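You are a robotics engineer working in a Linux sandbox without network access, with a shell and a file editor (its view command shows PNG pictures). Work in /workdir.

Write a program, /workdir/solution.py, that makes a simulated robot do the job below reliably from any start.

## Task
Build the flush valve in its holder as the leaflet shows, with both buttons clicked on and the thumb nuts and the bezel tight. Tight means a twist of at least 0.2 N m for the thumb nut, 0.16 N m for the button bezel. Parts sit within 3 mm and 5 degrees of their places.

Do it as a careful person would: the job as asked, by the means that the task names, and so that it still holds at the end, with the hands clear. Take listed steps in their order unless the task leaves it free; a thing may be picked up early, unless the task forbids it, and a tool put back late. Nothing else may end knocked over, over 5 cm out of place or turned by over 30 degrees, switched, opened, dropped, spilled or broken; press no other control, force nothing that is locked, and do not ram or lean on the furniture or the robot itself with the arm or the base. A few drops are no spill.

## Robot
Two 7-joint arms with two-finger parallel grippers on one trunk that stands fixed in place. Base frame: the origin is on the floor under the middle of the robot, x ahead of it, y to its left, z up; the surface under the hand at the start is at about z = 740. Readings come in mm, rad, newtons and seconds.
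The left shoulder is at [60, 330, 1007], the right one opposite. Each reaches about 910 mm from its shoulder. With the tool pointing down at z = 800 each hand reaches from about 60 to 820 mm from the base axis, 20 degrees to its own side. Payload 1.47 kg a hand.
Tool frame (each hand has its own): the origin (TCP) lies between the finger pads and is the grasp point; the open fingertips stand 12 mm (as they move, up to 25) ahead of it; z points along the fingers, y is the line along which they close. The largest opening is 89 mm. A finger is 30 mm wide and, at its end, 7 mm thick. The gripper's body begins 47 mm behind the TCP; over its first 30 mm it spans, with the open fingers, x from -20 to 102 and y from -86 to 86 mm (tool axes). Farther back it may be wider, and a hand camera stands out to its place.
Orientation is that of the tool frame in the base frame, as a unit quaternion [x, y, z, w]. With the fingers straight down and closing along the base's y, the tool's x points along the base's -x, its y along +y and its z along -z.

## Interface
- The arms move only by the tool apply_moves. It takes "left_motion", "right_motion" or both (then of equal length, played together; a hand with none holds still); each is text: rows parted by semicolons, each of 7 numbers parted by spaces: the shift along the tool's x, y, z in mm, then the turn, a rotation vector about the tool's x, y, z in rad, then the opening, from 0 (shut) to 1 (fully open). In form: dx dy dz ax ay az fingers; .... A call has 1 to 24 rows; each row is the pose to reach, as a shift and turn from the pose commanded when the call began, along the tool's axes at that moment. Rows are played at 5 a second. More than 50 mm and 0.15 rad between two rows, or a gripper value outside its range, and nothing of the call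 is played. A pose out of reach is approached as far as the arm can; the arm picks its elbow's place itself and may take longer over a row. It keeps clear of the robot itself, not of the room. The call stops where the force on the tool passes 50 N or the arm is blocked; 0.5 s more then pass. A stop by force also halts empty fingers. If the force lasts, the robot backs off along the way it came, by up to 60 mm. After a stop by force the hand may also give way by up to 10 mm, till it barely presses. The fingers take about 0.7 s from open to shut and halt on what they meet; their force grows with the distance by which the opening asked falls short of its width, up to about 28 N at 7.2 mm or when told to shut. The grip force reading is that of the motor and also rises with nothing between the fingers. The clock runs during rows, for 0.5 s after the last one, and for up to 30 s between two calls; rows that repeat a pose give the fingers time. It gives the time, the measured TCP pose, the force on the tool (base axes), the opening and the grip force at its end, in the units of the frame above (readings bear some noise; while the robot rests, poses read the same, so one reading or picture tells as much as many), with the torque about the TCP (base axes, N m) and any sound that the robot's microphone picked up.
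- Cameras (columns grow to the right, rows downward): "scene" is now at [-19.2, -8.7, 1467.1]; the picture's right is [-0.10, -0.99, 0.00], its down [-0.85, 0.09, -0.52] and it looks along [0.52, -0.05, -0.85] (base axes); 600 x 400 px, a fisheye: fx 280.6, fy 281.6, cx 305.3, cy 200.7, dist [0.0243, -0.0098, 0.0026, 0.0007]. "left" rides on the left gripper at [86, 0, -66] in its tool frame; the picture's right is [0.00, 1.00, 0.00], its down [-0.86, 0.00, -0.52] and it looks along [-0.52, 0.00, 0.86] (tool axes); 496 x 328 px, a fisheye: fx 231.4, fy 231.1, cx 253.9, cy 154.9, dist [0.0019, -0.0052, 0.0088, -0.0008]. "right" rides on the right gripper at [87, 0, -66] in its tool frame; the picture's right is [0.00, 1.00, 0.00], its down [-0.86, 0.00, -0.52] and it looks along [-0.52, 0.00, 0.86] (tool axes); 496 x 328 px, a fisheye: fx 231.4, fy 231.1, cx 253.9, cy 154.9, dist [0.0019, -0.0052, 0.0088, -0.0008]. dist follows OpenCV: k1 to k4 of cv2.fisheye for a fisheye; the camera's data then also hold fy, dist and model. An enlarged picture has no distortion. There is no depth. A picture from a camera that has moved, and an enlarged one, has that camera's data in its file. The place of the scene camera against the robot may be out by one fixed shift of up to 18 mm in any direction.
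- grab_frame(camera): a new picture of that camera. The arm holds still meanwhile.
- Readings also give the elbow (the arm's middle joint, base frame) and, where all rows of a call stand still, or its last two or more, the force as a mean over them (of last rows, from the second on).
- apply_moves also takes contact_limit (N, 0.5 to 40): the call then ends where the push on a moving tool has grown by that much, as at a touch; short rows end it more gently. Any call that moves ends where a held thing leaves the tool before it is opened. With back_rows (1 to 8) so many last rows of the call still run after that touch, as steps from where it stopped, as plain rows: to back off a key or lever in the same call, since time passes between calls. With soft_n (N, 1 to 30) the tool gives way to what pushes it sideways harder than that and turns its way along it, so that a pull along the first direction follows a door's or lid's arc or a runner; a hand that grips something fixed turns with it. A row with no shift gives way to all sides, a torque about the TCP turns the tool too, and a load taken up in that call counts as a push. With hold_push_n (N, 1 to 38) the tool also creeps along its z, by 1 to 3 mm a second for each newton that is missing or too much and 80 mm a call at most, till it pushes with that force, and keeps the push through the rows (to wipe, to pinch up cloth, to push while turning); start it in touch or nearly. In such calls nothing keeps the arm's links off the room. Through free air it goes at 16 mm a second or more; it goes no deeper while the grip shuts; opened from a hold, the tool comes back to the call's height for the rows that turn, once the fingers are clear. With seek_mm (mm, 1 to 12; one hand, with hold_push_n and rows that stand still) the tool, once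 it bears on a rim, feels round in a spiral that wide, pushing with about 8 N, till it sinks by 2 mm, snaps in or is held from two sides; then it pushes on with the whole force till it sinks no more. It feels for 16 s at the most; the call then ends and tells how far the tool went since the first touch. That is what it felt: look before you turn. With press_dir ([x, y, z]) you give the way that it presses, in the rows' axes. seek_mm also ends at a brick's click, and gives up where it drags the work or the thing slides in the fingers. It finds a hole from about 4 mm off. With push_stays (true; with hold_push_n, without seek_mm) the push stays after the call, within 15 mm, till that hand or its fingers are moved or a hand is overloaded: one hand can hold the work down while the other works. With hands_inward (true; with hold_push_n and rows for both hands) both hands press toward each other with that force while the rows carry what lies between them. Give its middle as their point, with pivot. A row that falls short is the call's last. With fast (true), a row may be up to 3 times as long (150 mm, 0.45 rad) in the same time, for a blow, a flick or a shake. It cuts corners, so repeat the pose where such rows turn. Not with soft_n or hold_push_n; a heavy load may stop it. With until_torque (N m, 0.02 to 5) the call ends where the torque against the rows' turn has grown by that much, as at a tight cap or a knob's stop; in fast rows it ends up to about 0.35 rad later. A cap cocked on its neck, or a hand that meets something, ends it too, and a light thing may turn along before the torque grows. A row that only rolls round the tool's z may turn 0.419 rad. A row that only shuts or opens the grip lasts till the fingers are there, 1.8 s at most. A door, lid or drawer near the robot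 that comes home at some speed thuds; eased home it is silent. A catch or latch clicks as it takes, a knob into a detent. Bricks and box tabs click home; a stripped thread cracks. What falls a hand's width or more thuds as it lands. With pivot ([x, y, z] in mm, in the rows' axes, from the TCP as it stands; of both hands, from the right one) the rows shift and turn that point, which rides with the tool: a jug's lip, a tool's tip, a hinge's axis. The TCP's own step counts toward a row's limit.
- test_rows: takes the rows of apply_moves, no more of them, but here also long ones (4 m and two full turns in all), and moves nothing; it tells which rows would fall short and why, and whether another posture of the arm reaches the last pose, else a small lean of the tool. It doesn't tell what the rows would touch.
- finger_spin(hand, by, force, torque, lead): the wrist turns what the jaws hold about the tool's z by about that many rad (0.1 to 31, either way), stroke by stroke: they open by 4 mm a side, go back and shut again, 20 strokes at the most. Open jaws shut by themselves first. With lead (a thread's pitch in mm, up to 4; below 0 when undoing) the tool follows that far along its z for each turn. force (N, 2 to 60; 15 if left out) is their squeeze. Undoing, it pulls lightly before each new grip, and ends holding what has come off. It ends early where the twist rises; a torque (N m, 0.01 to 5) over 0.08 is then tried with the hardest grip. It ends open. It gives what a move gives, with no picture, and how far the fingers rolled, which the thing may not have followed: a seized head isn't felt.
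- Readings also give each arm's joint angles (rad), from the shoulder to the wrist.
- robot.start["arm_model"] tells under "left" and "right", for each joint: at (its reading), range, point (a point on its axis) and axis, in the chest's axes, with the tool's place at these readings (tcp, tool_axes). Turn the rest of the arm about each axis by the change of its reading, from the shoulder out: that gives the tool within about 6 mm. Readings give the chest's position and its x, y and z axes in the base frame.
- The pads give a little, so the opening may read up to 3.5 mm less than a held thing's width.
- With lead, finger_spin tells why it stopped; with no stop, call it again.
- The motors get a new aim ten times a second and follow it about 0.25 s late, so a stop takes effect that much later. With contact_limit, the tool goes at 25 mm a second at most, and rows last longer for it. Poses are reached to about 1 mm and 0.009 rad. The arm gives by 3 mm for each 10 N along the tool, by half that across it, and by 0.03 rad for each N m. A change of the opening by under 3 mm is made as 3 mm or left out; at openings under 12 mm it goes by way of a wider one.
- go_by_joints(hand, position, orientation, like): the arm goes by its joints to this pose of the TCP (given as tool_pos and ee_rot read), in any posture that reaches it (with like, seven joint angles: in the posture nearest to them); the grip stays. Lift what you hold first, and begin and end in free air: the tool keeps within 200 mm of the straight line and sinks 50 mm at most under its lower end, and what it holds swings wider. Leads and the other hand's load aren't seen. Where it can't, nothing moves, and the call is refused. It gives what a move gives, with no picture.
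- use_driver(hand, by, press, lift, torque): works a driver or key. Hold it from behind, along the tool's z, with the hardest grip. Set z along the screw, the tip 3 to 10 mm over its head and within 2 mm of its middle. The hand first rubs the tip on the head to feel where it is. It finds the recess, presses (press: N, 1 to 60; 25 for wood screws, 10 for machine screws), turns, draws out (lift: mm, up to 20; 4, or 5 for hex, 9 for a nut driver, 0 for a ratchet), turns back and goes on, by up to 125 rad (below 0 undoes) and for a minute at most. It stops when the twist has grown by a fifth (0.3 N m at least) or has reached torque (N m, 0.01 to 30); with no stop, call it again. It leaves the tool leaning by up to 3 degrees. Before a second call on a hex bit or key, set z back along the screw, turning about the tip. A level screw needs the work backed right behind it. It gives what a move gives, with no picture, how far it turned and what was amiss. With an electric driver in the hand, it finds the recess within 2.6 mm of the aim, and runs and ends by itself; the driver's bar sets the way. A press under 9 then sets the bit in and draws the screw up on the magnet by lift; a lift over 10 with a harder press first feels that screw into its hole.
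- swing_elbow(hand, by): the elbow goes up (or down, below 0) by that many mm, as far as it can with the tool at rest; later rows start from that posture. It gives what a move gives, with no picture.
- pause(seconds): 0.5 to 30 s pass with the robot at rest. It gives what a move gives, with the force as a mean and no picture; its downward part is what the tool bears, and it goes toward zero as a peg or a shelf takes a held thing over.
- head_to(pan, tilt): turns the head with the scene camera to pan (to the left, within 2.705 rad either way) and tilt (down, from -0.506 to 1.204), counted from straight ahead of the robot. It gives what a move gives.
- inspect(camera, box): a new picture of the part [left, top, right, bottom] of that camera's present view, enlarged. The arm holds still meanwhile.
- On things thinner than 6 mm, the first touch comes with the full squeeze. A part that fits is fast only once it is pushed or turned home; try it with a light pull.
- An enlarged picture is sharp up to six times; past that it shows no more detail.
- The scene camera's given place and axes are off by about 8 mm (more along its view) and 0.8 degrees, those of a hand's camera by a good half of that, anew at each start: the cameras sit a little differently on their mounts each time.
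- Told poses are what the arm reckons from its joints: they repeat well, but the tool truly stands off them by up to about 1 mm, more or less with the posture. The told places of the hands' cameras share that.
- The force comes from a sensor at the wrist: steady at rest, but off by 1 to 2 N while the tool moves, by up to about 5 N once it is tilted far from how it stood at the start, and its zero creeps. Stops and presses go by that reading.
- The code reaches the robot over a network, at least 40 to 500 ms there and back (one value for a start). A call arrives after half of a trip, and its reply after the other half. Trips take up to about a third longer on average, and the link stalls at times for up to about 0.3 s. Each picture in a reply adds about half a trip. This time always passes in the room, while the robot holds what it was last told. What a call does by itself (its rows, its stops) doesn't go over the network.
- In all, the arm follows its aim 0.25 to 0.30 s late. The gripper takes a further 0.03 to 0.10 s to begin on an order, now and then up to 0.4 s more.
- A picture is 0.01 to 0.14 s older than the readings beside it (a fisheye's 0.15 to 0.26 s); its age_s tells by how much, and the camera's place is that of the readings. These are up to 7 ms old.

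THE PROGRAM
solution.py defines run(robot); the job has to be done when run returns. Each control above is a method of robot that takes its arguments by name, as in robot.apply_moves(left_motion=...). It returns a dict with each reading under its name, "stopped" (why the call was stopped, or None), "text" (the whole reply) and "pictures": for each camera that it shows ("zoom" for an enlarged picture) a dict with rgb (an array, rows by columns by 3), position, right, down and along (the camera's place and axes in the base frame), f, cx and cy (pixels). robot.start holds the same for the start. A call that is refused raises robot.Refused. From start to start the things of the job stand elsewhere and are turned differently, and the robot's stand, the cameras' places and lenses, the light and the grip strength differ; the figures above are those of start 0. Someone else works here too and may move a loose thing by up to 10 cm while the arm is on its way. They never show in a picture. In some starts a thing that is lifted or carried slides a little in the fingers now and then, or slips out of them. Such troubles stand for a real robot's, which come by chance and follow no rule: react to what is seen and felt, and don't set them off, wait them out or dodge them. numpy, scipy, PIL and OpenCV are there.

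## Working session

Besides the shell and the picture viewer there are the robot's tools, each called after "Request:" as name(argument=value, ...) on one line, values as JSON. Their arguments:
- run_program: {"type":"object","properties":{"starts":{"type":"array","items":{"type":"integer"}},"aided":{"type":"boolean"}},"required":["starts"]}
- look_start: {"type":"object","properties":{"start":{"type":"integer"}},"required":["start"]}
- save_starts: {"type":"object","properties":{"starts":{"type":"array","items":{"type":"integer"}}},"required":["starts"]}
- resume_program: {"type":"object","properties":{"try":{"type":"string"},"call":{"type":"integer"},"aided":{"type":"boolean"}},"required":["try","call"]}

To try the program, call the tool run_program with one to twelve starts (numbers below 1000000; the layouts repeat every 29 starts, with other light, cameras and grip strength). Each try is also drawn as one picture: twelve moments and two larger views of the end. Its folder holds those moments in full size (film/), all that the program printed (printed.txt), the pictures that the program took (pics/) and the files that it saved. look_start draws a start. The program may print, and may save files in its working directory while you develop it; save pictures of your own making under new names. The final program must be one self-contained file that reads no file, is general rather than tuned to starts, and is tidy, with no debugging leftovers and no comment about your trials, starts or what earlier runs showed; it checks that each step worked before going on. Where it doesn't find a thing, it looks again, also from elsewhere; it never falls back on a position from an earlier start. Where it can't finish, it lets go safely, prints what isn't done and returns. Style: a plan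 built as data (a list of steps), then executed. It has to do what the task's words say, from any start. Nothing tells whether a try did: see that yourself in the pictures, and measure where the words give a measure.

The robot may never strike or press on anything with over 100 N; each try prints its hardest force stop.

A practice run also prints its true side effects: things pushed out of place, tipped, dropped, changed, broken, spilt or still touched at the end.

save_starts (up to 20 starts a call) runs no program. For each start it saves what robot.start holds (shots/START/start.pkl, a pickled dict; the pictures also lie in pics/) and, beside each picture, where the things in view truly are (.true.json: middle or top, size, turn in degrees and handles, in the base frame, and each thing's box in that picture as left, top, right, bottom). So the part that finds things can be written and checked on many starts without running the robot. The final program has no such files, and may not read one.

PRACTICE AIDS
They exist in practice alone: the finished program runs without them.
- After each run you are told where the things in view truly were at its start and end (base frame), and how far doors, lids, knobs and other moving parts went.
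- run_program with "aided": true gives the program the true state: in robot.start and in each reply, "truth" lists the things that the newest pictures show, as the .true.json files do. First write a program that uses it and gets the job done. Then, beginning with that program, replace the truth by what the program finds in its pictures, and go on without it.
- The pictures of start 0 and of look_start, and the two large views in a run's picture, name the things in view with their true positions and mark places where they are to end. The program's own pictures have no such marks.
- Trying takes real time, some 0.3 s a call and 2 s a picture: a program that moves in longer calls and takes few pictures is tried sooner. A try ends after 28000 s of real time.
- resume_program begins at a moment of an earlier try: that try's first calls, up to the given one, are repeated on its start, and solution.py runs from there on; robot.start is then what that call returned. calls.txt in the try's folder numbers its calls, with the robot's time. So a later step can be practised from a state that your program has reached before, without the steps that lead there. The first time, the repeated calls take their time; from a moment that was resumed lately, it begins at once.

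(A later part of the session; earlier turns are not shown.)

Request:
run_program(starts=[0,2,6,7,10,12,13,14,15,16], aided=true)

```text
start 0: the program ran to its end; ended at 2772 s after 1700 calls; force stops 0; side effects: none; picture: runs/046_start0/film.png
truly, at the start (base frame, mm): valve seal middle [436.0, 218.0, 748.0], turned 138.0 degrees; overflow tube middle [662.0, 234.0, 789.0], turned -7.0 degrees; large float middle [573.0, 275.0, 753.0], turned 86.0 degrees; float collar middle [553.0, 161.0, 747.0], turned 123.0 degrees; small float middle [724.0, 34.0, 751.0], turned 97.0 degrees; float collar middle [578.0, 352.0, 747.0], turned 17.0 degrees; column spacer middle [683.0, 101.0, 790.0], turned -64.0 degrees; push rod middle [565.0, -266.0, 763.0], turned -90.0 degrees; column spacer middle [683.0, -153.0, 790.0], turned 174.0 degrees; push rod middle [565.0, -314.0, 763.0], turned -90.0 degrees; valve bridge middle [496.0, -42.0, 755.0], turned -99.0 degrees; thumb nut middle [631.0, -218.0, 747.0], turned -66.0 degrees; thumb nut middle [734.0, -110.0, 747.0], turned -101.0 degrees; small flush button middle [513.0, -218.0, 749.0], turned -94.0 degrees; large flush button middle [497.0, -333.0, 752.0], turned 127.0 degrees; button bezel middle [704.0, -393.0, 756.0], turned 129.0 degrees
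truly, at the end (base frame, mm): valve seal middle [410.0, -198.0, 748.0], turned -152.0 degrees; overflow tube middle [662.0, 234.0, 789.0], turned -7.0 degrees; large float middle [573.0, 275.0, 753.0], turned 86.0 degrees; float collar middle [553.0, 161.0, 747.0], turned 123.0 degrees; small float middle [724.0, 34.0, 751.0], turned 97.0 degrees; float collar middle [578.0, 352.0, 747.0], turned 17.0 degrees; column spacer middle [595.0, 63.0, 826.0], turned -44.0 degrees; push rod middle [595.0, -11.0, 907.0], turned -47.0 degrees; column spacer middle [595.0, -71.0, 826.0], turned -170.0 degrees; push rod middle [595.0, 14.0, 907.0], turned -62.0 degrees; valve bridge middle [595.0, -4.0, 891.0], turned -90.0 degrees; thumb nut middle [631.0, -218.0, 747.0], turned -66.0 degrees; thumb nut middle [594.0, 63.0, 900.0], turned -55.0 degrees; small flush button middle [595.0, 14.0, 919.0], turned -90.0 degrees; large flush button middle [595.0, -8.0, 919.0], turned -90.0 degrees; button bezel middle [595.0, 1.0, 918.0], turned 159.0 degrees

start 2: the program ran to its end; ended at 2454 s after 1929 calls; force stops 0; side effects: none; picture: runs/046_start2/film.png
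truly, at the start (base frame, mm): valve seal middle [429.0, -53.0, 748.0], turned 3.0 degrees; overflow tube middle [763.0, 130.0, 789.0], turned 60.0 degrees; large float middle [670.0, 169.0, 753.0], turned -87.0 degrees; float collar middle [702.0, 5.0, 747.0], turned -163.0 degrees; small float middle [625.0, 385.0, 751.0], turned 167.0 degrees; float collar middle [602.0, 243.0, 747.0], turned 121.0 degrees; column spacer middle [753.0, -259.0, 790.0], turned 64.0 degrees; push rod middle [565.0, -266.0, 763.0], turned -90.0 degrees; column spacer middle [449.0, -422.0, 790.0], turned -16.0 degrees; push rod middle [565.0, -314.0, 763.0], turned -90.0 degrees; valve bridge middle [466.0, 98.0, 755.0], turned 59.0 degrees; thumb nut middle [639.0, -182.0, 747.0], turned 171.0 degrees; thumb nut middle [505.0, -307.0, 747.0], turned -151.0 degrees; small flush button middle [525.0, -140.0, 749.0], turned -87.0 degrees; large flush button middle [753.0, -381.0, 752.0], turned 99.0 degrees; button bezel middle [819.0, -152.0, 756.0], turned 10.0 degrees
truly, at the end (base frame, mm): 
stopped: too much went wrong in trying to put the bridge on the columns

start 6: the program ran to its end; ended at 2250 s after 1424 calls; force stops 0; side effects: none; picture: runs/046_start6/film.png
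truly, at the start (base frame, mm): valve seal middle [632.0, 218.0, 748.0], turned 67.0 degrees; overflow tube middle [444.0, 387.0, 789.0], turned -170.0 degrees; large float middle [493.0, 215.0, 753.0], turned -59.0 degrees; float collar middle [739.0, 278.0, 747.0], turned 124.0 degrees; small float middle [569.0, 367.0, 751.0], turned 34.0 degrees; float collar middle [645.0, 134.0, 747.0], turned 14.0 degrees; column spacer middle [447.0, -196.0, 790.0], turned 149.0 degrees; push rod middle [565.0, -266.0, 763.0], turned -90.0 degrees; column spacer middle [726.0, -11.0, 790.0], turned -48.0 degrees; push rod middle [565.0, -314.0, 763.0], turned -90.0 degrees; valve bridge middle [467.0, -75.0, 755.0], turned -119.0 degrees; thumb nut middle [471.0, -269.0, 747.0], turned 5.0 degrees; thumb nut middle [669.0, -265.0, 747.0], turned 39.0 degrees; small flush button middle [611.0, -275.0, 749.0], turned 46.0 degrees; large flush button middle [717.0, -90.0, 752.0], turned 104.0 degrees; button bezel middle [594.0, -159.0, 756.0], turned 89.0 degrees
truly, at the end (base frame, mm): valve seal middle [410.0, -348.0, 748.0], turned 133.0 degrees; overflow tube middle [444.0, 387.0, 789.0], turned -170.0 degrees; large float middle [493.0, 215.0, 753.0], turned -59.0 degrees; float collar middle [739.0, 278.0, 747.0], turned 124.0 degrees; small float middle [569.0, 367.0, 751.0], turned 34.0 degrees; float collar middle [645.0, 134.0, 747.0], turned 14.0 degrees; column spacer middle [594.0, -73.0, 826.0], turned 165.0 degrees; push rod middle [594.0, 10.0, 907.0], turned -53.0 degrees; column spacer middle [594.0, 61.0, 826.0], turned -47.0 degrees; push rod middle [594.0, -13.0, 907.0], turned -71.0 degrees; valve bridge middle [594.0, -6.0, 892.0], turned -90.0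 degrees; thumb nut middle [471.0, -269.0, 747.0], turned 5.0 degrees; thumb nut middle [594.0, 61.0, 900.0], turned 66.0 degrees; small flush button middle [594.0, 11.0, 919.0], turned -91.0 degrees; large flush button middle [594.0, -11.0, 919.0], turned -91.0 degrees; button bezel middle [594.0, -1.0, 918.0], turned 164.0 degrees

start 7: the program ran to its end; ended at 1164 s after 547 calls; force stops 0; side effects: flush bridge on the floor; picture: runs/046_start7/film.png
truly, at the start (base frame, mm): valve seal middle [641.0, 200.0, 748.0], turned -147.0 degrees; overflow tube middle [625.0, -96.0, 789.0], turned 103.0 degrees; large float middle [763.0, 381.0, 753.0], turned -24.0 degrees; float collar middle [611.0, 388.0, 747.0], turned -178.0 degrees; small float middle [483.0, 249.0, 751.0], turned 134.0 degrees; float collar middle [764.0, 117.0, 747.0], turned -173.0 degrees; column spacer middle [535.0, -185.0, 790.0], turned -156.0 degrees; column spacer middle [559.0, -359.0, 790.0], turned -81.0 degrees; valve bridge middle [521.0, 113.0, 755.0], turned 121.0 degrees; thumb nut middle [730.0, -106.0, 747.0], turned 17.0 degrees; thumb nut middle [826.0, -289.0, 747.0], turned -118.0 degrees; small flush button middle [458.0, -226.0, 749.0], turned 55.0 degrees; large flush button middle [506.0, -122.0, 752.0], turned 33.0 degrees; button bezel middle [693.0, -173.0, 756.0], turned -2.0 degrees; valve base middle [645.0, 45.0, 822.0], turned -90.0 degrees
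truly, at the end (base frame, mm): valve seal middle [646.0, 50.0, 790.0], turned -23.0 degrees; overflow tube middle [625.0, -96.0, 789.0], turned 103.0 degrees; large float middle [763.0, 381.0, 753.0], turned -24.0 degrees; float collar middle [611.0, 388.0, 747.0], turned -178.0 degrees; small float middle [483.0, 249.0, 751.0], turned 134.0 degrees; float collar middle [764.0, 117.0, 747.0], turned -173.0 degrees; column spacer middle [646.0, 112.0, 826.0], turned -115.0 degrees; push rod middle [615.0, -216.0, 763.0], turned -90.0 degrees; column spacer middle [646.0, -22.0, 826.0], turned -58.0 degrees; push rod middle [615.0, -264.0, 763.0], turned -90.0 degrees; valve bridge middle [481.0, 382.0, 15.0], turned 131.0 degrees; thumb nut middle [730.0, -106.0, 747.0], turned 17.0 degrees; thumb nut middle [826.0, -289.0, 747.0], turned -118.0 degrees; small flush button middle [458.0, -226.0, 749.0], turned 55.0 degrees; large flush button middle [506.0, -122.0, 752.0], turned 33.0 degrees; button bezel middle [693.0, -173.0, 756.0], turned -2.0 degrees
stopped: the valve bridge is nowhere to be seen

start 10: the program ran to its end; ended at 4133 s after 2466 calls; force stops 0; side effects: none; picture: runs/046_start10/film.png
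truly, at the start (base frame, mm): valve seal middle [687.0, 81.0, 748.0], turned -70.0 degrees; overflow tube middle [551.0, 89.0, 789.0], turned 41.0 degrees; large float middle [519.0, 358.0, 753.0], turned 141.0 degrees; float collar middle [589.0, 265.0, 747.0], turned 65.0 degrees; small float middle [635.0, 187.0, 751.0], turned -117.0 degrees; float collar middle [787.0, -91.0, 747.0], turned 32.0 degrees; column spacer middle [489.0, -173.0, 790.0], turned -8.0 degrees; push rod middle [565.0, -316.0, 763.0], turned -90.0 degrees; column spacer middle [526.0, -90.0, 790.0], turned 106.0 degrees; push rod middle [565.0, -364.0, 763.0], turned -90.0 degrees; valve bridge middle [686.0, -247.0, 755.0], turned 71.0 degrees; thumb nut middle [414.0, -13.0, 747.0], turned -31.0 degrees; thumb nut middle [499.0, -250.0, 747.0], turned -153.0 degrees; small flush button middle [533.0, -426.0, 749.0], turned 15.0 degrees; large flush button middle [665.0, -419.0, 752.0], turned -100.0 degrees; button bezel middle [572.0, -514.0, 756.0], turned 55.0 degrees
truly, at the end (base frame, mm):

start 12: the program ran to its end; ended at 1847 s after 1000 calls; force stops 0; side effects: flush bridge is still touched; picture: runs/046_start12/film.png
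truly, at the start (base frame, mm): valve seal middle [566.0, 153.0, 748.0], turned -26.0 degrees; overflow tube middle [776.0, 29.0, 789.0], turned -155.0 degrees; large float middle [655.0, 246.0, 753.0], turned 114.0 degrees; float collar middle [458.0, 152.0, 747.0], turned 168.0 degrees; small float middle [475.0, 235.0, 751.0], turned 122.0 degrees; float collar middle [618.0, 324.0, 747.0], turned 142.0 degrees; column spacer middle [512.0, -244.0, 790.0], turned 153.0 degrees; push rod middle [565.0, -266.0, 763.0], turned -90.0 degrees; column spacer middle [560.0, -136.0, 790.0], turned -114.0 degrees; push rod middle [565.0, -314.0, 763.0], turned -90.0 degrees; valve bridge middle [434.0, 11.0, 755.0], turned 106.0 degrees; thumb nut middle [430.0, -117.0, 747.0], turned -71.0 degrees; thumb nut middle [616.0, -230.0, 747.0], turned 161.0 degrees; small flush button middle [411.0, -298.0, 749.0], turned 86.0 degrees; large flush button middle [839.0, -301.0, 752.0], turned 178.0 degrees; button bezel middle [762.0, -270.0, 756.0], turned -78.0 degrees
truly, at the end (base frame, mm): valve seal middle [595.0, 0.0, 790.0], turned -104.0 degrees; overflow tube middle [776.0, 29.0, 789.0], turned -155.0 degrees; large float middle [655.0, 246.0, 753.0], turned 114.0 degrees; float collar middle [458.0, 152.0, 747.0], turned 168.0 degrees; small float middle [475.0, 235.0, 751.0], turned 122.0 degrees; float collar middle [618.0, 324.0, 747.0], turned 142.0 degrees; column spacer middle [596.0, -71.0, 826.0], turned 173.0 degrees; push rod middle [565.0, -266.0, 763.0], turned -90.0 degrees; column spacer middle [596.0, 62.0, 826.0], turned -99.0 degrees; push rod middle [565.0, -314.0, 763.0], turned -90.0 degrees; valve bridge middle [95.0, 84.0, 155.0], turned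 -19.0 degrees; thumb nut middle [430.0, -117.0, 747.0], turned -71.0 degrees; thumb nut middle [616.0, -230.0, 747.0], turned 161.0 degrees; small flush button middle [411.0, -298.0, 749.0], turned 86.0 degrees; large flush button middle [839.0, -301.0, 752.0], turned 178.0 degrees; button bezel middle [762.0, -270.0, 756.0], turned -78.0 degrees
stopped: the valve bridge is nowhere to be seen

start 13: the program ran to its end; ended at 2124 s after 1316 calls; force stops 0; side effects: none; picture: runs/046_start13/film.png
truly, at the start (base frame, mm): valve seal middle [508.0, 57.0, 748.0], turned -106.0 degrees; overflow tube middle [578.0, 333.0, 789.0], turned 82.0 degrees; large float middle [516.0, 144.0, 753.0], turned 170.0 degrees; float collar middle [708.0, -8.0, 747.0], turned 60.0 degrees; small float middle [600.0, 94.0, 751.0], turned 131.0 degrees; float collar middle [611.0, 241.0, 747.0], turned 16.0 degrees; column spacer middle [689.0, -117.0, 790.0], turned 76.0 degrees; push rod middle [565.0, -316.0, 763.0], turned -90.0 degrees; column spacer middle [793.0, -255.0, 790.0], turned 17.0 degrees; push rod middle [565.0, -364.0, 763.0], turned -90.0 degrees; valve bridge middle [427.0, 10.0, 755.0], turned -92.0 degrees; thumb nut middle [559.0, -242.0, 747.0], turned 150.0 degrees; thumb nut middle [598.0, -431.0, 747.0], turned 54.0 degrees; small flush button middle [720.0, -213.0, 749.0], turned 114.0 degrees; large flush button middle [592.0, -186.0, 752.0], turned 92.0 degrees; button bezel middle [507.0, -411.0, 756.0], turned 110.0 degrees
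truly, at the end (base frame, mm): valve seal middle [436.0, -168.0, 748.0], turned -15.0 degrees; overflow tube middle [578.0, 333.0, 789.0], turned 82.0 degrees; large float middle [516.0, 144.0, 753.0], turned 170.0 degrees; float collar middle [708.0, -8.0, 747.0], turned 60.0 degrees; small float middle [600.0, 94.0, 751.0], turned 131.0 degrees; float collar middle [611.0, 241.0, 747.0], turned 16.0 degrees; column spacer middle [595.0, 13.0, 826.0], turned 68.0 degrees; push rod middle [565.0, -316.0, 763.0], turned -90.0 degrees; column spacer middle [596.0, -122.0, 826.0], turned 30.0 degrees; push rod middle [565.0, -364.0, 763.0], turned -90.0 degrees; valve bridge middle [418.0, -50.0, 765.0], turned -92.0 degrees; thumb nut middle [559.0, -242.0, 747.0], turned 150.0 degrees; thumb nut middle [598.0, -431.0, 747.0], turned 54.0 degrees; small flush button middle [720.0, -213.0, 749.0], turned 114.0 degrees; large flush button middle [592.0, -186.0, 752.0], turned 92.0 degrees; button bezel middle [507.0, -411.0, 756.0], turned 110.0 degrees
stopped: the valve bridge is nowhere to be seen

start 14: the program ran to its end; ended at 1005 s after 509 calls; force stops 0; side effects: none; picture: runs/046_start14/film.png
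truly, at the start (base frame, mm): valve seal middle [365.0, 110.0, 748.0], turned -58.0 degrees; overflow tube middle [489.0, 220.0, 789.0], turned -32.0 degrees; large float middle [460.0, 369.0, 753.0], turned -77.0 degrees; float collar middle [631.0, 97.0, 747.0], turned -180.0 degrees; small float middle [549.0, 309.0, 751.0], turned 166.0 degrees; float collar middle [660.0, 14.0, 747.0], turned -154.0 degrees; column spacer middle [592.0, -143.0, 790.0], turned -146.0 degrees; push rod middle [515.0, -216.0, 763.0], turned -90.0 degrees; column spacer middle [656.0, -74.0, 790.0], turned 98.0 degrees; push rod middle [515.0, -264.0, 763.0], turned -90.0 degrees; valve bridge middle [450.0, -44.0, 755.0], turned -100.0 degrees; thumb nut middle [471.0, 135.0, 747.0], turned 40.0 degrees; thumb nut middle [377.0, -37.0, 747.0], turned 155.0 degrees; small flush button middle [457.0, -333.0, 749.0], turned -86.0 degrees; large flush button middle [427.0, -210.0, 752.0], turned -135.0 degrees; button bezel middle [694.0, -391.0, 756.0], turned 125.0 degrees
truly, at the end (base frame, mm): valve seal middle [545.0, 50.0, 790.0], turned 75.0 degrees; overflow tube middle [489.0, 220.0, 789.0], turned -32.0 degrees; large float middle [460.0, 369.0, 753.0], turned -77.0 degrees; float collar middle [631.0, 97.0, 747.0], turned -180.0 degrees; small float middle [549.0, 309.0, 751.0], turned 166.0 degrees; float collar middle [660.0, 14.0, 747.0], turned -154.0 degrees; column spacer middle [546.0, -22.0, 826.0], turned -118.0 degrees; push rod middle [515.0, -216.0, 763.0], turned -90.0 degrees; column spacer middle [545.0, 112.0, 826.0], turned 118.0 degrees; push rod middle [515.0, -264.0, 763.0], turned -90.0 degrees; valve bridge middle [430.0, -3.0, 765.0],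 turned -84.0 degrees; thumb nut middle [471.0, 135.0, 747.0], turned 40.0 degrees; thumb nut middle [377.0, -37.0, 747.0], turned 155.0 degrees; small flush button middle [457.0, -333.0, 749.0], turned -86.0 degrees; large flush button middle [427.0, -210.0, 752.0], turned -135.0 degrees; button bezel middle [694.0, -391.0, 756.0], turned 125.0 degrees
stopped: the valve bridge is nowhere to be seen

start 15: the program ran to its end; ended at 2282 s after 1125 calls; force stops 0; side effects: flush bridge on the floor; picture: runs/046_start15/film.png
truly, at the start (base frame, mm): valve seal middle [625.0, 225.0, 748.0], turned 154.0 degrees; overflow tube middle [377.0, 355.0, 789.0], turned 82.0 degrees; large float middle [464.0, 446.0, 753.0], turned -94.0 degrees; float collar middle [716.0, 55.0, 747.0], turned 153.0 degrees; small float middle [494.0, 190.0, 751.0], turned 138.0 degrees; float collar middle [384.0, 220.0, 747.0], turned 29.0 degrees; column spacer middle [488.0, -134.0, 790.0], turned -43.0 degrees; column spacer middle [707.0, -171.0, 790.0], turned 65.0 degrees; push rod middle [515.0, -264.0, 763.0], turned -90.0 degrees; valve bridge middle [428.0, 39.0, 755.0], turned -62.0 degrees; thumb nut middle [580.0, -278.0, 747.0], turned 68.0 degrees; thumb nut middle [635.0, 103.0, 747.0], turned 43.0 degrees; small flush button middle [363.0, -263.0, 749.0], turned -177.0 degrees; large flush button middle [675.0, -276.0, 752.0], turned -77.0 degrees; button bezel middle [713.0, -379.0, 756.0], turned -116.0 degrees; valve base middle [545.0, 45.0, 822.0], turned -90.0 degrees
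truly, at the end (base frame, mm): 
stopped: the valve bridge is nowhere to be seen

start 16: the program ran to its end; ended at 1815 s after 993 calls; force stops 1, the hardest at 50 N; side effects: flush bridge on the floor; picture: runs/046_start16/film.png
truly, at the start (base frame, mm): valve seal middle [435.0, 488.0, 748.0], turned 29.0 degrees; overflow tube middle [550.0, 478.0, 789.0], turned 57.0 degrees; large float middle [518.0, 371.0, 753.0], turned -29.0 degrees; float collar middle [656.0, 299.0, 747.0], turned -102.0 degrees; small float middle [557.0, 271.0, 751.0], turned -105.0 degrees; float collar middle [670.0, 90.0, 747.0], turned -1.0 degrees; column spacer middle [595.0, -271.0, 790.0], turned -97.0 degrees; push rod middle [565.0, -166.0, 763.0], turned -90.0 degrees; column spacer middle [674.0, -68.0, 790.0], turned -96.0 degrees; push rod middle [565.0, -214.0, 763.0], turned -90.0 degrees; valve bridge middle [470.0, -67.0, 755.0], turned 166.0 degrees; thumb nut middle [745.0, -106.0, 747.0], turned -103.0 degrees; thumb nut middle [610.0, -52.0, 747.0], turned 35.0 degrees; small flush button middle [431.0, -151.0, 749.0], turned 173.0 degrees; large flush button middle [481.0, -265.0, 752.0], turned -92.0 degrees; button bezel middle [809.0, 1.0, 756.0], turned -24.0 degrees
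truly, at the end (base frame, mm): valve seal middle [595.0, 100.0, 790.0], turned -135.0 degrees; overflow tube middle [550.0, 478.0, 789.0], turned 57.0 degrees; large float middle [518.0, 371.0, 753.0], turned -29.0 degrees; float collar middle [656.0, 299.0, 747.0], turned -102.0 degrees; small float middle [557.0, 271.0, 751.0], turned -105.0 degrees; float collar middle [670.0, 90.0, 747.0], turned -1.0 degrees; column spacer middle [595.0, 28.0, 826.0], turned -70.0 degrees; push rod middle [565.0, -166.0, 763.0], turned -90.0 degrees; column spacer middle [594.0, 162.0, 826.0], turned -82.0 degrees; push rod middle [565.0, -214.0, 763.0], turned -90.0 degrees; valve bridge middle [272.0, 228.0, 15.0], turned 121.0 degrees; thumb nut middle [745.0, -106.0, 747.0], turned -103.0 degrees; thumb nut middle [610.0, -52.0, 747.0], turned 35.0 degrees; small flush button middle [431.0, -151.0, 749.0], turned 173.0 degrees; large flush button middle [481.0, -265.0, 752.0], turned -92.0 degrees; button bezel middle [809.0, 1.0, 756.0], turned -24.0 degrees
stopped: the valve bridge is nowhere to be seen
```

```bash
cd /workdir && cat dev/odd.sh && W=1100 bash dev/odd.sh 046
```

```text
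# only the steps with something unusual
python /workdir/dev/sm.py "$@" | grep -E "^==|SEARCH|DROP|STUCK|REFUSED|CRASH|held\(|seek.*seek|sNone|\[[0-9]+ [a-zA-Z]" | cut -c1-${W:-420}
== 046_start0
2@41: L0 thud DROP(63 seal 0,5,192 -> -23,75,48 t127) [63 the valve seal has slipped out of the fingers] sNone/.00 SEARCH(75) [102 PRINT examine [571.9  69.7 787.4] t126 r0.88] R55> [118 the fingers touched something beside the valve seal] SEARCH(119) [134 PRINT examine [572.   70.5 787.5] t126 r0.92] L10> held(155 r0.64 d2) R60> held(180 r0.42 d3) R60> held(206 r0.28 d0) R60> held(234 r0.45 d3) R60> held(259 r0.25 d0) R60> held(288 r0.46 d3) [292 the valve seal cannot be brought within reach] L60> held(321 r0.52 d5) R-20> held(348 r0.60 d16) R60> [372 the right arm could not carry the valve seal from this postu] SEARCH(373) R60> held(402 r0.50 d7) R60> [426 the right arm fell short of a pose] held(431 r0.55 d4) R60> held(459 r0.43 d9) R60> held(488 r0.55 d3) R60> held(513 r0.45 d3) R60> held(542 r0.46 d4) R60> held(567 r0.51 d12) R60> held(596 r0.47 d2) [600 the valve seal cannot be brought within reach] R60> held(623 r0.47 d5) R60> held(652 r0.45 d3) R60> held(678 r0.48 d6) R60> held(707 r0.51 d3) R60> held(732 r0.46 d4) R60> held(762 r0.47 d2) [766 the valve seal cannot be brought
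10@1006: R0 DROP(1028 bridge 0,0,210 -> -165,14,15 t180) [1028 the valve bridge has slipped out of the fingers] sNone/.00 SEARCH(1036) L60> L0 [1085 the valve bridge does not lie as it seemed to] SEARCH(1086) R0 ok s0.7/.93
15@1160: R0 DROP(1182 rod 0,16,220 -> -15,-30,149 t90) [1182 the push rod has slipped out of the fingers] sNone/.00 SEARCH(1192) [1214 PRINT examine [581.3 -34.9 889.6] t88 r0.55] [1219 PRINT no move push rod] thud [1225 PRINT drag True truth [504.0, -76.0, 744.0] y16.0 t90 z739.0] SEARCH(1232) L0> R0 [1282 the right arm could not carry the push rod from this posture] SEARCH(1283) R0 [1306 the right arm could not carry the push rod from this posture] SEARCH(1307) R15 ok s1.6/.89
16@1345: R60> thud DROP(1369 rod -30,-260,140 -> -4,-227,4 t90) [1369 the push rod has slipped out of the fingers] SEARCH(1370) R0> R60> R0 seek ok s1.8/.95
21@1638: R0 [1659 the right arm could not carry the button bezel from this pos] SEARCH(1660) R15 ok s-2.4/.84
== 046_start10
2@42: L0 DROP(66 seal 0,4,189 -> 118,63,8 t0) [66 the valve seal has slipped out of the fingers] sNone/.00 SEARCH(78) L15> R0 DROP(142 seal 0,5,190 -> -72,66,12 t146) [142 the valve seal has slipped out of the fingers] sNone/.00 SEARCH(152) R25> held(189 r0.43 d2) R60> held(214 r0.26 d0) L60> held(248 r0.12 d0) R60> held(274 r0.48 d4) R45> [301 the right arm fell short of a pose] held(308 r0.46 d6) L60> held(340 r0.24 d0) R60> held(370 r0.40 d4) R45> held(398 r0.29 d0) R60> held(428 r0.54 d3) R45> [456 the right arm fell short of a pose] held(463 r0.40 d11) R60> held(497 r0.47 d3) L60> held(527 r0.48 d8) R60> held(554 r0.20 d0) L60> held(584 r0.43 d2) R60> held(610 r0.44 d4) R45> [638 the right arm fell short of a pose] held(644 r0.32 d0) R60> held(678 r0.42 d4) R45> [699 the right arm could not carry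 the valve seal from this postu] SEARCH(700) R45> held(726 r0.46 d3) R60> held(755 r0.16 d0) R45> [783 the right arm fell short of a pose] [783 PRINT GIVEUP too much went wrong in trying to push the seal ] held(790 r0.27 d0)
10@873: R0 DROP(899 bridge 0,0,182 -> ?) [899 the valve bridge has slipped out of the fingers] s-0.2/.90
15@939: R0 DROP(961 rod -3,-18,213 -> ?) [961 the push rod has slipped out of the fingers] sNone/.00 SEARCH(969) [991 PRINT examine none [ 730. -160.  755.]] [1004 PRINT examine none [ 570. -320.  755.]] [1017 PRINT examine none [ 563.9 -340.4  749. ]] SEARCH(1026) [1039 PRINT examine none [ 473.3 -293.4  744. ]] [1061 PRINT examine none [ 730. -160.  755.]] [1074 PRINT examine none [ 570. -320.  755.]] [1087 PRINT examine none [ 564.3 -340.4  749. ]] SEARCH(1096) [1109 PRINT examine none [ 478.8 -286.9  744. ]] [1131 PRINT examine none [ 730. -160.  755.]] [1144 PRINT examine none [ 570. -320.  755.]] [1157 PRINT examine none [ 564.  -340.3  749. ]] SEARCH(1166) [1179 PRINT examine none [ 473.9 -292.3  744. ]] [1201 PRINT examine none [ 730. -160.  755.]] [1214 PRINT examine none [ 570. -320.  755.]] [1227 PRINT examine none [ 564.5 -340.1  749. ]] SEARCH(1236) [1249 PRINT examine none [ 471.2 -294.2  744. ]] [1271 PRINT examine none [ 730. -160.  755.]] [1284 PRINT examine none [ 570. -320.  755.]] [1297 PRINT examine none [ 564.3 -340.3  749. ]] SEARCH(1306) [1319 PRINT examine no
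16@2090: R0 DROP(2113 rod -1,-6,235 -> ?) [2113 the push rod has slipped out of the fingers] sNone/.00 SEARCH(2121) [2143 PRINT examine [572.1 -91.1 890.3] t80 r0.60] R55> thud [2161 the fingers did not close on the push rod as they should] SEARCH(2162) L0> R60> held(2223 r0.94 d5) R0 ok s-0.1/.93
19@2313: R0> L60> held(2368 r0.98 d11) R0 ok s0.7/.96
== 046_start12
2@41: L0 thud DROP(65 seal -6,42,191 -> -92,94,8 t180) [65 the valve seal has slipped out of the fingers] sNone/.00 SEARCH(77) R-20> held(120 r0.55 d12) L45> held(148 r0.19 d0) R45> held(181 r0.42 d5) R45> held(211 r0.38 d0) L60> held(239 r0.18 d0) L60> held(266 r0.17 d0) [270 the valve seal cannot be brought within reach] L60> [296 the left arm could not carry the valve seal from this postur] SEARCH(297) R45> held(325 r0.43 d3) R45> held(355 r0.29 d0) L60> held(382 r0.40 d6) R-20> [398 the valve seal does not lie as it seemed to] SEARCH(399) L60> [425 the left arm fell short of a pose] held(433 r0.47 d4) R-20> held(462 r0.55 d12) L45> held(490 r0.28 d0) R45> held(518 r0.29 d0) L60> held(549 r0.45 d3) L60> [573 the valve seal has slipped out of the fingers] SEARCH(574) [587 PRINT examine none [413.4 321.  748. ]] [609 PRINT examine [412.3  80.6 756.5] t1 r0.96] R0 seek ok s-0.3/.99
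10@718: L0 thud [738 the valve bridge has slipped out of the fingers] sNone/.00 SEARCH(748) R0 DROP(785 bridge 0,0,210 -> -500,89,-585 t180) [785 the valve bridge has slipped out of the fingers] sNone/.00 SEARCH(793) [820 PRINT examine none [730. 220. 755.]] [834 PRINT examine none [800. 160. 755.]] [849 PRINT examine none [730. 320. 755.]] [863 PRINT examine none [595.1  -5.4 820. ]] [876 PRINT examine none [485.1  -5.4 740. ]] [889 PRINT examine none [725.1  -5.4 740. ]] [903 PRINT examine none [485.1 224.6 740. ]] [916 PRINT examine none [725.1 224.6 740. ]] [931 PRINT examine none [ 485.1 -235.4  740. ]] [944 PRINT examine none [ 725.1 -235.4  740. ]] [958 PRINT examine none [485.1 454.6 740. ]] [972 PRINT examine none [725.1 454.6 740. ]] [986 PRINT examine none [ 485.1 -465.4  740. ]] [999 PRINT examine none [ 725.1 -465.4  740. ]] [999 PRINT GIVEUP the valve bridge is nowhere to be seen] [999 the valve bridge is nowhere to be seen]
== 046_start13
2@42: L0 DROP(70 seal 0,4,191 -> -24,68,48 t127) [70 the valve seal has slipped out of the fingers] sNone/.00 SEARCH(82) [105 PRINT examine [572.3  12.4 787. ] t126 r0.93] R25> held(129 r0.50 d2) R60> held(158 r0.45 d4) L60> held(186 r0.43 d3) L60> [216 the left arm could not carry the valve seal from this postur] SEARCH(217) L60> held(247 r0.44 d3) R-20> held(280 r0.53 d11) R60> [303 the right arm could not carry the valve seal from this postu] SEARCH(304) R60> [324 the right arm could not carry the valve seal from this postu] SEARCH(325) R60> held(350 r0.42 d15) L-20> held(377 r0.20 d0) R60> held(403 r0.45 d7) L-20> held(430 r0.41 d10) R60> held(457 r0.41 d4) L-20> held(484 r0.18 d0) [488 the valve seal cannot be brought within reach] R60> held(512 r0.48 d8) L-20> held(540 r0.27 d0) R60> held(570 r0.44 d4) L-20> held(598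 r0.55 d12) R60> held(625 r0.21 d0) L-20> held(653 r0.43 d2) [657 the valve seal cannot be brought within reach] L60> held(681 r0.43 d2) R-20> held(711 r0.26 d0) R60> held(741 r0.42 d3) L-20> held(772 r0.44 d5) R60> held(799 r0.22 d0) L-20> held(830 r0.53 d10) [834 
10@1077: L0 thud DROP(1101 bridge -33,13,199 -> -178,5,25 t92) [1101 the valve bridge has slipped out of the fingers] sNone/.00 SEARCH(1111) [1137 PRINT examine none [430. -50. 755.]] [1150 PRINT examine none [ 440. -140.  755.]] [1164 PRINT examine none [440.  40. 755.]] [1179 PRINT examine none [596.  -55.3 820. ]] [1192 PRINT examine none [486.  -55.3 740. ]] [1205 PRINT examine none [726.  -55.3 740. ]] [1219 PRINT examine none [486.  174.7 740. ]] [1232 PRINT examine none [726.  174.7 740. ]] [1247 PRINT examine none [ 486.  -285.3  740. ]] [1260 PRINT examine none [ 726.  -285.3  740. ]] [1274 PRINT examine none [486.  404.7 740. ]] [1288 PRINT examine none [726.  404.7 740. ]] [1302 PRINT examine none [ 486.  -515.3  740. ]] [1315 PRINT examine none [ 726.  -515.3  740. ]] [1315 PRINT GIVEUP the valve bridge is nowhere to be seen] [1315 the valve bridge is nowhere to be seen]
== 046_start14
2@42: R0 DROP(67 seal -30,13,120 -> -65,29,28 t67) [67 the valve seal has slipped out of the fingers] sNone/.00 SEARCH(79) [101 PRINT examine [480.9  73.5 768.2] t67 r0.76] R10> [117 the fingers touched something beside the valve seal] SEARCH(118) [138 PRINT examine [480.8  73.3 767.8] t66 r0.78] R0> held(163 r0.46 d5) L0 seek ok s-0.5/.94
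10@278: R0 thud DROP(300 bridge 0,0,211 -> -115,-47,25 t92) [300 the valve bridge has slipped out of the fingers] sNone/.00 SEARCH(310) [332 PRINT examine none [440.   0. 755.]] [345 PRINT examine none [450.  90. 755.]] [360 PRINT examine none [450. -90. 755.]] [374 PRINT examine none [545.3  44.7 820. ]] [387 PRINT examine none [435.3  44.7 740. ]] [400 PRINT examine none [675.3  44.7 740. ]] [413 PRINT examine none [435.3 274.7 740. ]] [426 PRINT examine none [675.3 274.7 740. ]] [441 PRINT examine none [ 435.3 -185.3  740. ]] [454 PRINT examine none [ 675.3 -185.3  740. ]] [468 PRINT examine none [435.3 504.7 740. ]] [481 PRINT examine none [675.3 504.7 740. ]] [495 PRINT examine none [ 435.3 -415.3  740. ]] [508 PRINT examine none [ 675.3 -415.3  740. ]] [508 PRINT GIVEUP the valve bridge is nowhere to be seen] [508 the valve bridge is nowhere to be seen]
== 046_start15
2@42: L0 thud DROP(64 seal 0,4,190 -> 7,27,54 t132) [64 the valve seal has slipped out of the fingers] sNone/.00 SEARCH(74) [96 PRINT examine none [600.  70. 755.]] [109 PRINT examine [553.3  71.3 793.6] t131 r0.65] L0> held(133 r0.40 d5) R60> held(161 r0.42 d6) R60> held(190 r0.49 d5) R60> held(219 r0.43 d5) L60> held(247 r0.41 d8) L60> held(274 r0.40 d4) [278 the valve seal cannot be brought within reach] L60> held(302 r0.43 d3) L60> held(329 r0.42 d4) L60> held(356 r0.47 d4) L60> held(383 r0.42 d8) L60> held(410 r0.42 d3) L60> held(437 r0.15 d0) [441 the valve seal cannot be brought within reach] L60> held(465 r0.31 d0) L60> held(492 r0.49 d6) L60> held(519 r0.52 d4) L60> held(546 r0.44 d4) L60> held(573 r0.41 d5) L60> held(599 r0.16 d0) [603 the valve seal cannot be brought within reach] L60> held(627 r0.47 d3) L60> held(654 r0.12 d0) L60> held(681 r0.49 d4) L60> held(707 r0.43 d4) L60> held(734 r0.43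 d6) L60> held(760 r0.23 d0) [764 the valve seal cannot be brought within reach] [764 PRINT GIVEUP too much went wrong in trying to push the seal ]
10@838: R0 DROP(860 bridge 0,0,212 -> ?) [860 the valve bridge has slipped out of the fingers] sNone/.00 SEARCH(870) [892 PRINT examine [444.4  41.7 775. ] t14 r0.88] L15 DROP(914 bridge 0,0,210 -> ?) [914 the valve bridge has slipped out of the fingers] sNone/.00 SEARCH(922) [944 PRINT examine none [800. 170. 755.]] [959 PRINT examine none [790. 260. 755.]] [973 PRINT examine none [810.  50. 755.]] [986 PRINT examine none [545.   44.6 820. ]] [999 PRINT examine none [435.   44.6 740. ]] [1012 PRINT examine none [675.   44.6 740. ]] [1025 PRINT examine none [435.  274.6 740. ]] [1038 PRINT examine none [675.  274.6 740. ]] [1053 PRINT examine none [ 435.  -185.4  740. ]] [1066 PRINT examine none [ 675.  -185.4  740. ]] [1080 PRINT examine none [435.  504.6 740. ]] [1093 PRINT examine none [675.  504.6 740. ]] [1107 PRINT examine none [ 435.  -415.4  740. ]] [1120 PRINT examine none [ 675.  -415.4  740. ]] [1120 PRINT GIVEUP the valve bridge is nowhere to be seen] [1120 the valve bridge is nowhere to be seen]
== 046_start16
2@42: L0 thud DROP(64 seal -14,39,193 -> 17,175,8 t0) [64 the valve seal has slipped out of the fingers] sNone/.00 SEARCH(74) L0 DROP(109 seal 3,23,192 -> 17,8,51 t127) [109 the valve seal has slipped out of the fingers] sNone/.00 SEARCH(119) [141 PRINT examine [612.9 104.1 790.9] t126 r0.68] R0> held(168 r0.30 d0) L60> held(196 r0.22 d0) L60> held(225 r0.41 d3) L60> held(254 r0.22 d0) L60> held(283 r0.11 d0) L60> held(312 r0.46 d8) [316 the valve seal cannot be brought within reach] L60> held(342 r0.08 d0) L60> held(371 r0.40 d4) L60> held(400 r0.43 d4) L60> held(429 r0.44 d4) L60> held(458 r0.45 d3) L60>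 held(487 r0.42 d5) [491 the valve seal cannot be brought within reach] L60> held(517 r0.41 d5) L60> held(550 r0.13 d0) L60> [577 the valve seal has slipped out of the fingers] SEARCH(578) R0 held(614 r0.76 d3) seek ok s-0.1/.98
10@701: L0 DROP(725 bridge -25,-33,208 -> -173,-33,15 t180) [725 the valve bridge has slipped out of the fingers] sNone/.00 SEARCH(733) L60> thud, thud SEARCH(782) [797 PRINT examine none [435.3  38.1 755.5]] [820 PRINT examine none [820. 260. 755.]] [833 PRINT examine none [810. 350. 755.]] [858 PRINT examine none [595.3  95.1 820. ]] [871 PRINT examine none [485.3  95.1 740. ]] [884 PRINT examine none [725.3  95.1 740. ]] [897 PRINT examine none [485.3 325.1 740. ]] [911 PRINT examine none [725.3 325.1 740. ]] [925 PRINT examine none [ 485.3 -134.9  740. ]] [938 PRINT examine none [ 725.3 -134.9  740. ]] [952 PRINT examine none [485.3 555.1 740. ]] [965 PRINT examine none [725.3 555.1 740. ]] [979 PRINT examine none [ 485.3 -364.9  740. ]] [992 PRINT examine none [ 725.3 -364.9  740. ]] [992 PRINT GIVEUP the valve bridge is nowhere to be seen] [992 the valve bridge is nowhere to be seen]
== 046_start2
2@41: L0 DROP(69 seal 0,5,130 -> 4,6,92 t40) [69 the valve seal has slipped out of the fingers] sNone/.00 SEARCH(79) [101 PRINT examine [599.8   1.8 832.2] t40 r0.74] R0> [120 the valve seal has slipped out of the fingers] SEARCH(121) [143 PRINT examine [599.4   1.7 832.4] t40 r0.76] R0> [162 the fingers did not close on the valve seal as they should] SEARCH(163) [178 PRINT examine [599.4   1.7 832. ] t41 r0.71] L0> [195 the valve seal has slipped out of the fingers] SEARCH(196) [209 PRINT examine [598.3   1.8 831.8] t39 r0.67] L0> held(230 r1.00 d3) L0 DROP(256 seal -31,-7,121 -> -110,-28,8 t180) [256 the valve seal has slipped out of the fingers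] sNone/.00 SEARCH(266) L60> held(292 r0.11 d0) R-20> held(319 r0.50 d1) L60> held(345 r0.43 d4) L60> held(371 r0.43 d3) L60> held(398 r0.42 d2) L60> held(425 r0.40 d2) [429 the valve seal cannot be brought within reach] L60> held(453 r0.51 d9) L60> held(480 r0.50 d9) L60> held(507 r0.43 d4) L60> held(534 r0.42 d3) L60> held(561 r0.44 d4) L60> held(588 r0.44 d6) [592 the valve seal cannot be brought within reach] L60> held(616 r0.48 d4) L60>
10@995: R0 DROP(1017 bridge -15,13,209 -> ?) [1017 the valve bridge has slipped out of the fingers] sNone/.00 SEARCH(1025) [1047 PRINT examine [497.2 -17.5 757.5] t176 r0.79] L0> L0> L0> L0> L0> L0> [1263 the valve bridge cannot be brought within reach] L0> L0> L0> L0> L0> L0> [1492 the valve bridge cannot be brought within reach] R15> R15> R15> R15> R15> R15> [1710 the valve bridge cannot be brought within reach] R0> R0> R0> R0> R0> R0> [1927 the valve bridge cannot be brought within reach] [1927 PRINT GIVEUP too much went wrong in trying to put the bridge] [1927 too much went wrong in trying to put the bridge on the colum]
== 046_start6
2@41: L0 DROP(65 seal 0,6,192 -> 154,163,8 t0) [65 the valve seal has slipped out of the fingers] sNone/.00 SEARCH(77) L0 thud DROP(114 seal 22,32,191 -> ?) [114 the valve seal has slipped out of the fingers] sNone/.00 SEARCH(126) R30> held(163 r0.40 d2) L60> held(195 r0.14 d0) R60> held(227 r0.48 d4) L-20> held(256 r0.60 d11) L60> held(282 r0.11 d0) R60> held(311 r0.47 d5) [315 the valve seal cannot be brought within reach] L-20> held(341 r0.52 d11) L60> held(366 r0.40 d8) L60> held(393 r0.43 d4) L60> held(420 r0.16 d0) L60> held(447 r0.53 d12) L60> held(474 r0.13 d0) [478 the valve seal cannot be brought within reach] L60> held(502 r0.08 d0) R60> held(534 r0.12 d0) L-20> held(562 r0.45 d1) R60> held(588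 r0.46 d11) L-20> held(617 r0.49 d7) L60> held(641 r0.11 d0) [645 the valve seal cannot be brought within reach] R60> held(669 r0.17 d0) L-20> held(698 r0.59 d5) R60> held(725 r0.41 d2) R0> held(772 r0.42 d2) L60> held(799 r0.41 d4) R60> held(826 r0.45 d3) [830 the valve seal cannot be brought within reach] [830 PRINT GIVEUP too much went wrong in trying to push the seal ]
10@904: L0 thud DROP(928 bridge -51,-28,193 -> -165,-10,15 t180) [928 the valve bridge has slipped out of the fingers] sNone/.00 SEARCH(939) R60> R0 ok s-0.2/.86
15@1047: R0 DROP(1069 rod 0,16,220 -> 1,15,167 t0) [1069 the push rod has slipped out of the fingers] s-1.0/.92
16@1076: R0 DROP(1100 rod 0,-6,235 -> -20,-40,149 t90) [1100 the push rod has slipped out of the fingers] sNone/.00 SEARCH(1108) [1130 PRINT examine [573.6 -45.3 889.6] t89 r0.72] L0> R60> R0 ok s1.2/.93
== 046_start7
2@41: L0 DROP(63 seal 0,7,190 -> -8,22,53 t133) [63 the valve seal has slipped out of the fingers] sNone/.00 SEARCH(73) [95 PRINT examine [637.8  68.4 793.1] t134 r0.60] L-20> held(117 r0.32 d0) R0 seek ok s-0.7/.97
10@231: L0 DROP(255 bridge -25,11,208 -> -140,131,15 t0) [255 the valve bridge has slipped out of the fingers] sNone/.00 SEARCH(263) L0 DROP(302 bridge 0,0,210 -> -221,85,15 t0) [302 the valve bridge has slipped out of the fingers] sNone/.00 SEARCH(310) L15 thud DROP(345 bridge 0,0,209 -> -164,336,-725 t0) [345 the valve bridge has slipped out of the fingers] sNone/.00 SEARCH(353) [374 PRINT examine none [910. 150. 755.]] [386 PRINT examine none [890. 260. 755.]] [399 PRINT examine none [870. 350. 755.]] [412 PRINT examine none [645.3  45.2 820. ]] [425 PRINT examine none [535.3  45.2 740. ]] [438 PRINT examine none [775.3  45.2 740. ]] [451 PRINT examine none [535.3 275.2 740. ]] [464 PRINT examine none [775.3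 275.2 740. ]] [479 PRINT examine none [ 535.3 -184.8  740. ]] [492 PRINT examine none [ 775.3 -184.8  740. ]] [506 PRINT examine none [535.3 505.2 740. ]] [519 PRINT examine none [775.3 505.2 740. ]] [533 PRINT examine none [ 535.3 -414.8  740. ]] [546 PRINT examine none [ 775.3 -414.8  740. ]] [546 PRINT GIVEUP the valve bridge is nowhere to be seen] [546 the valve bridge is 
```

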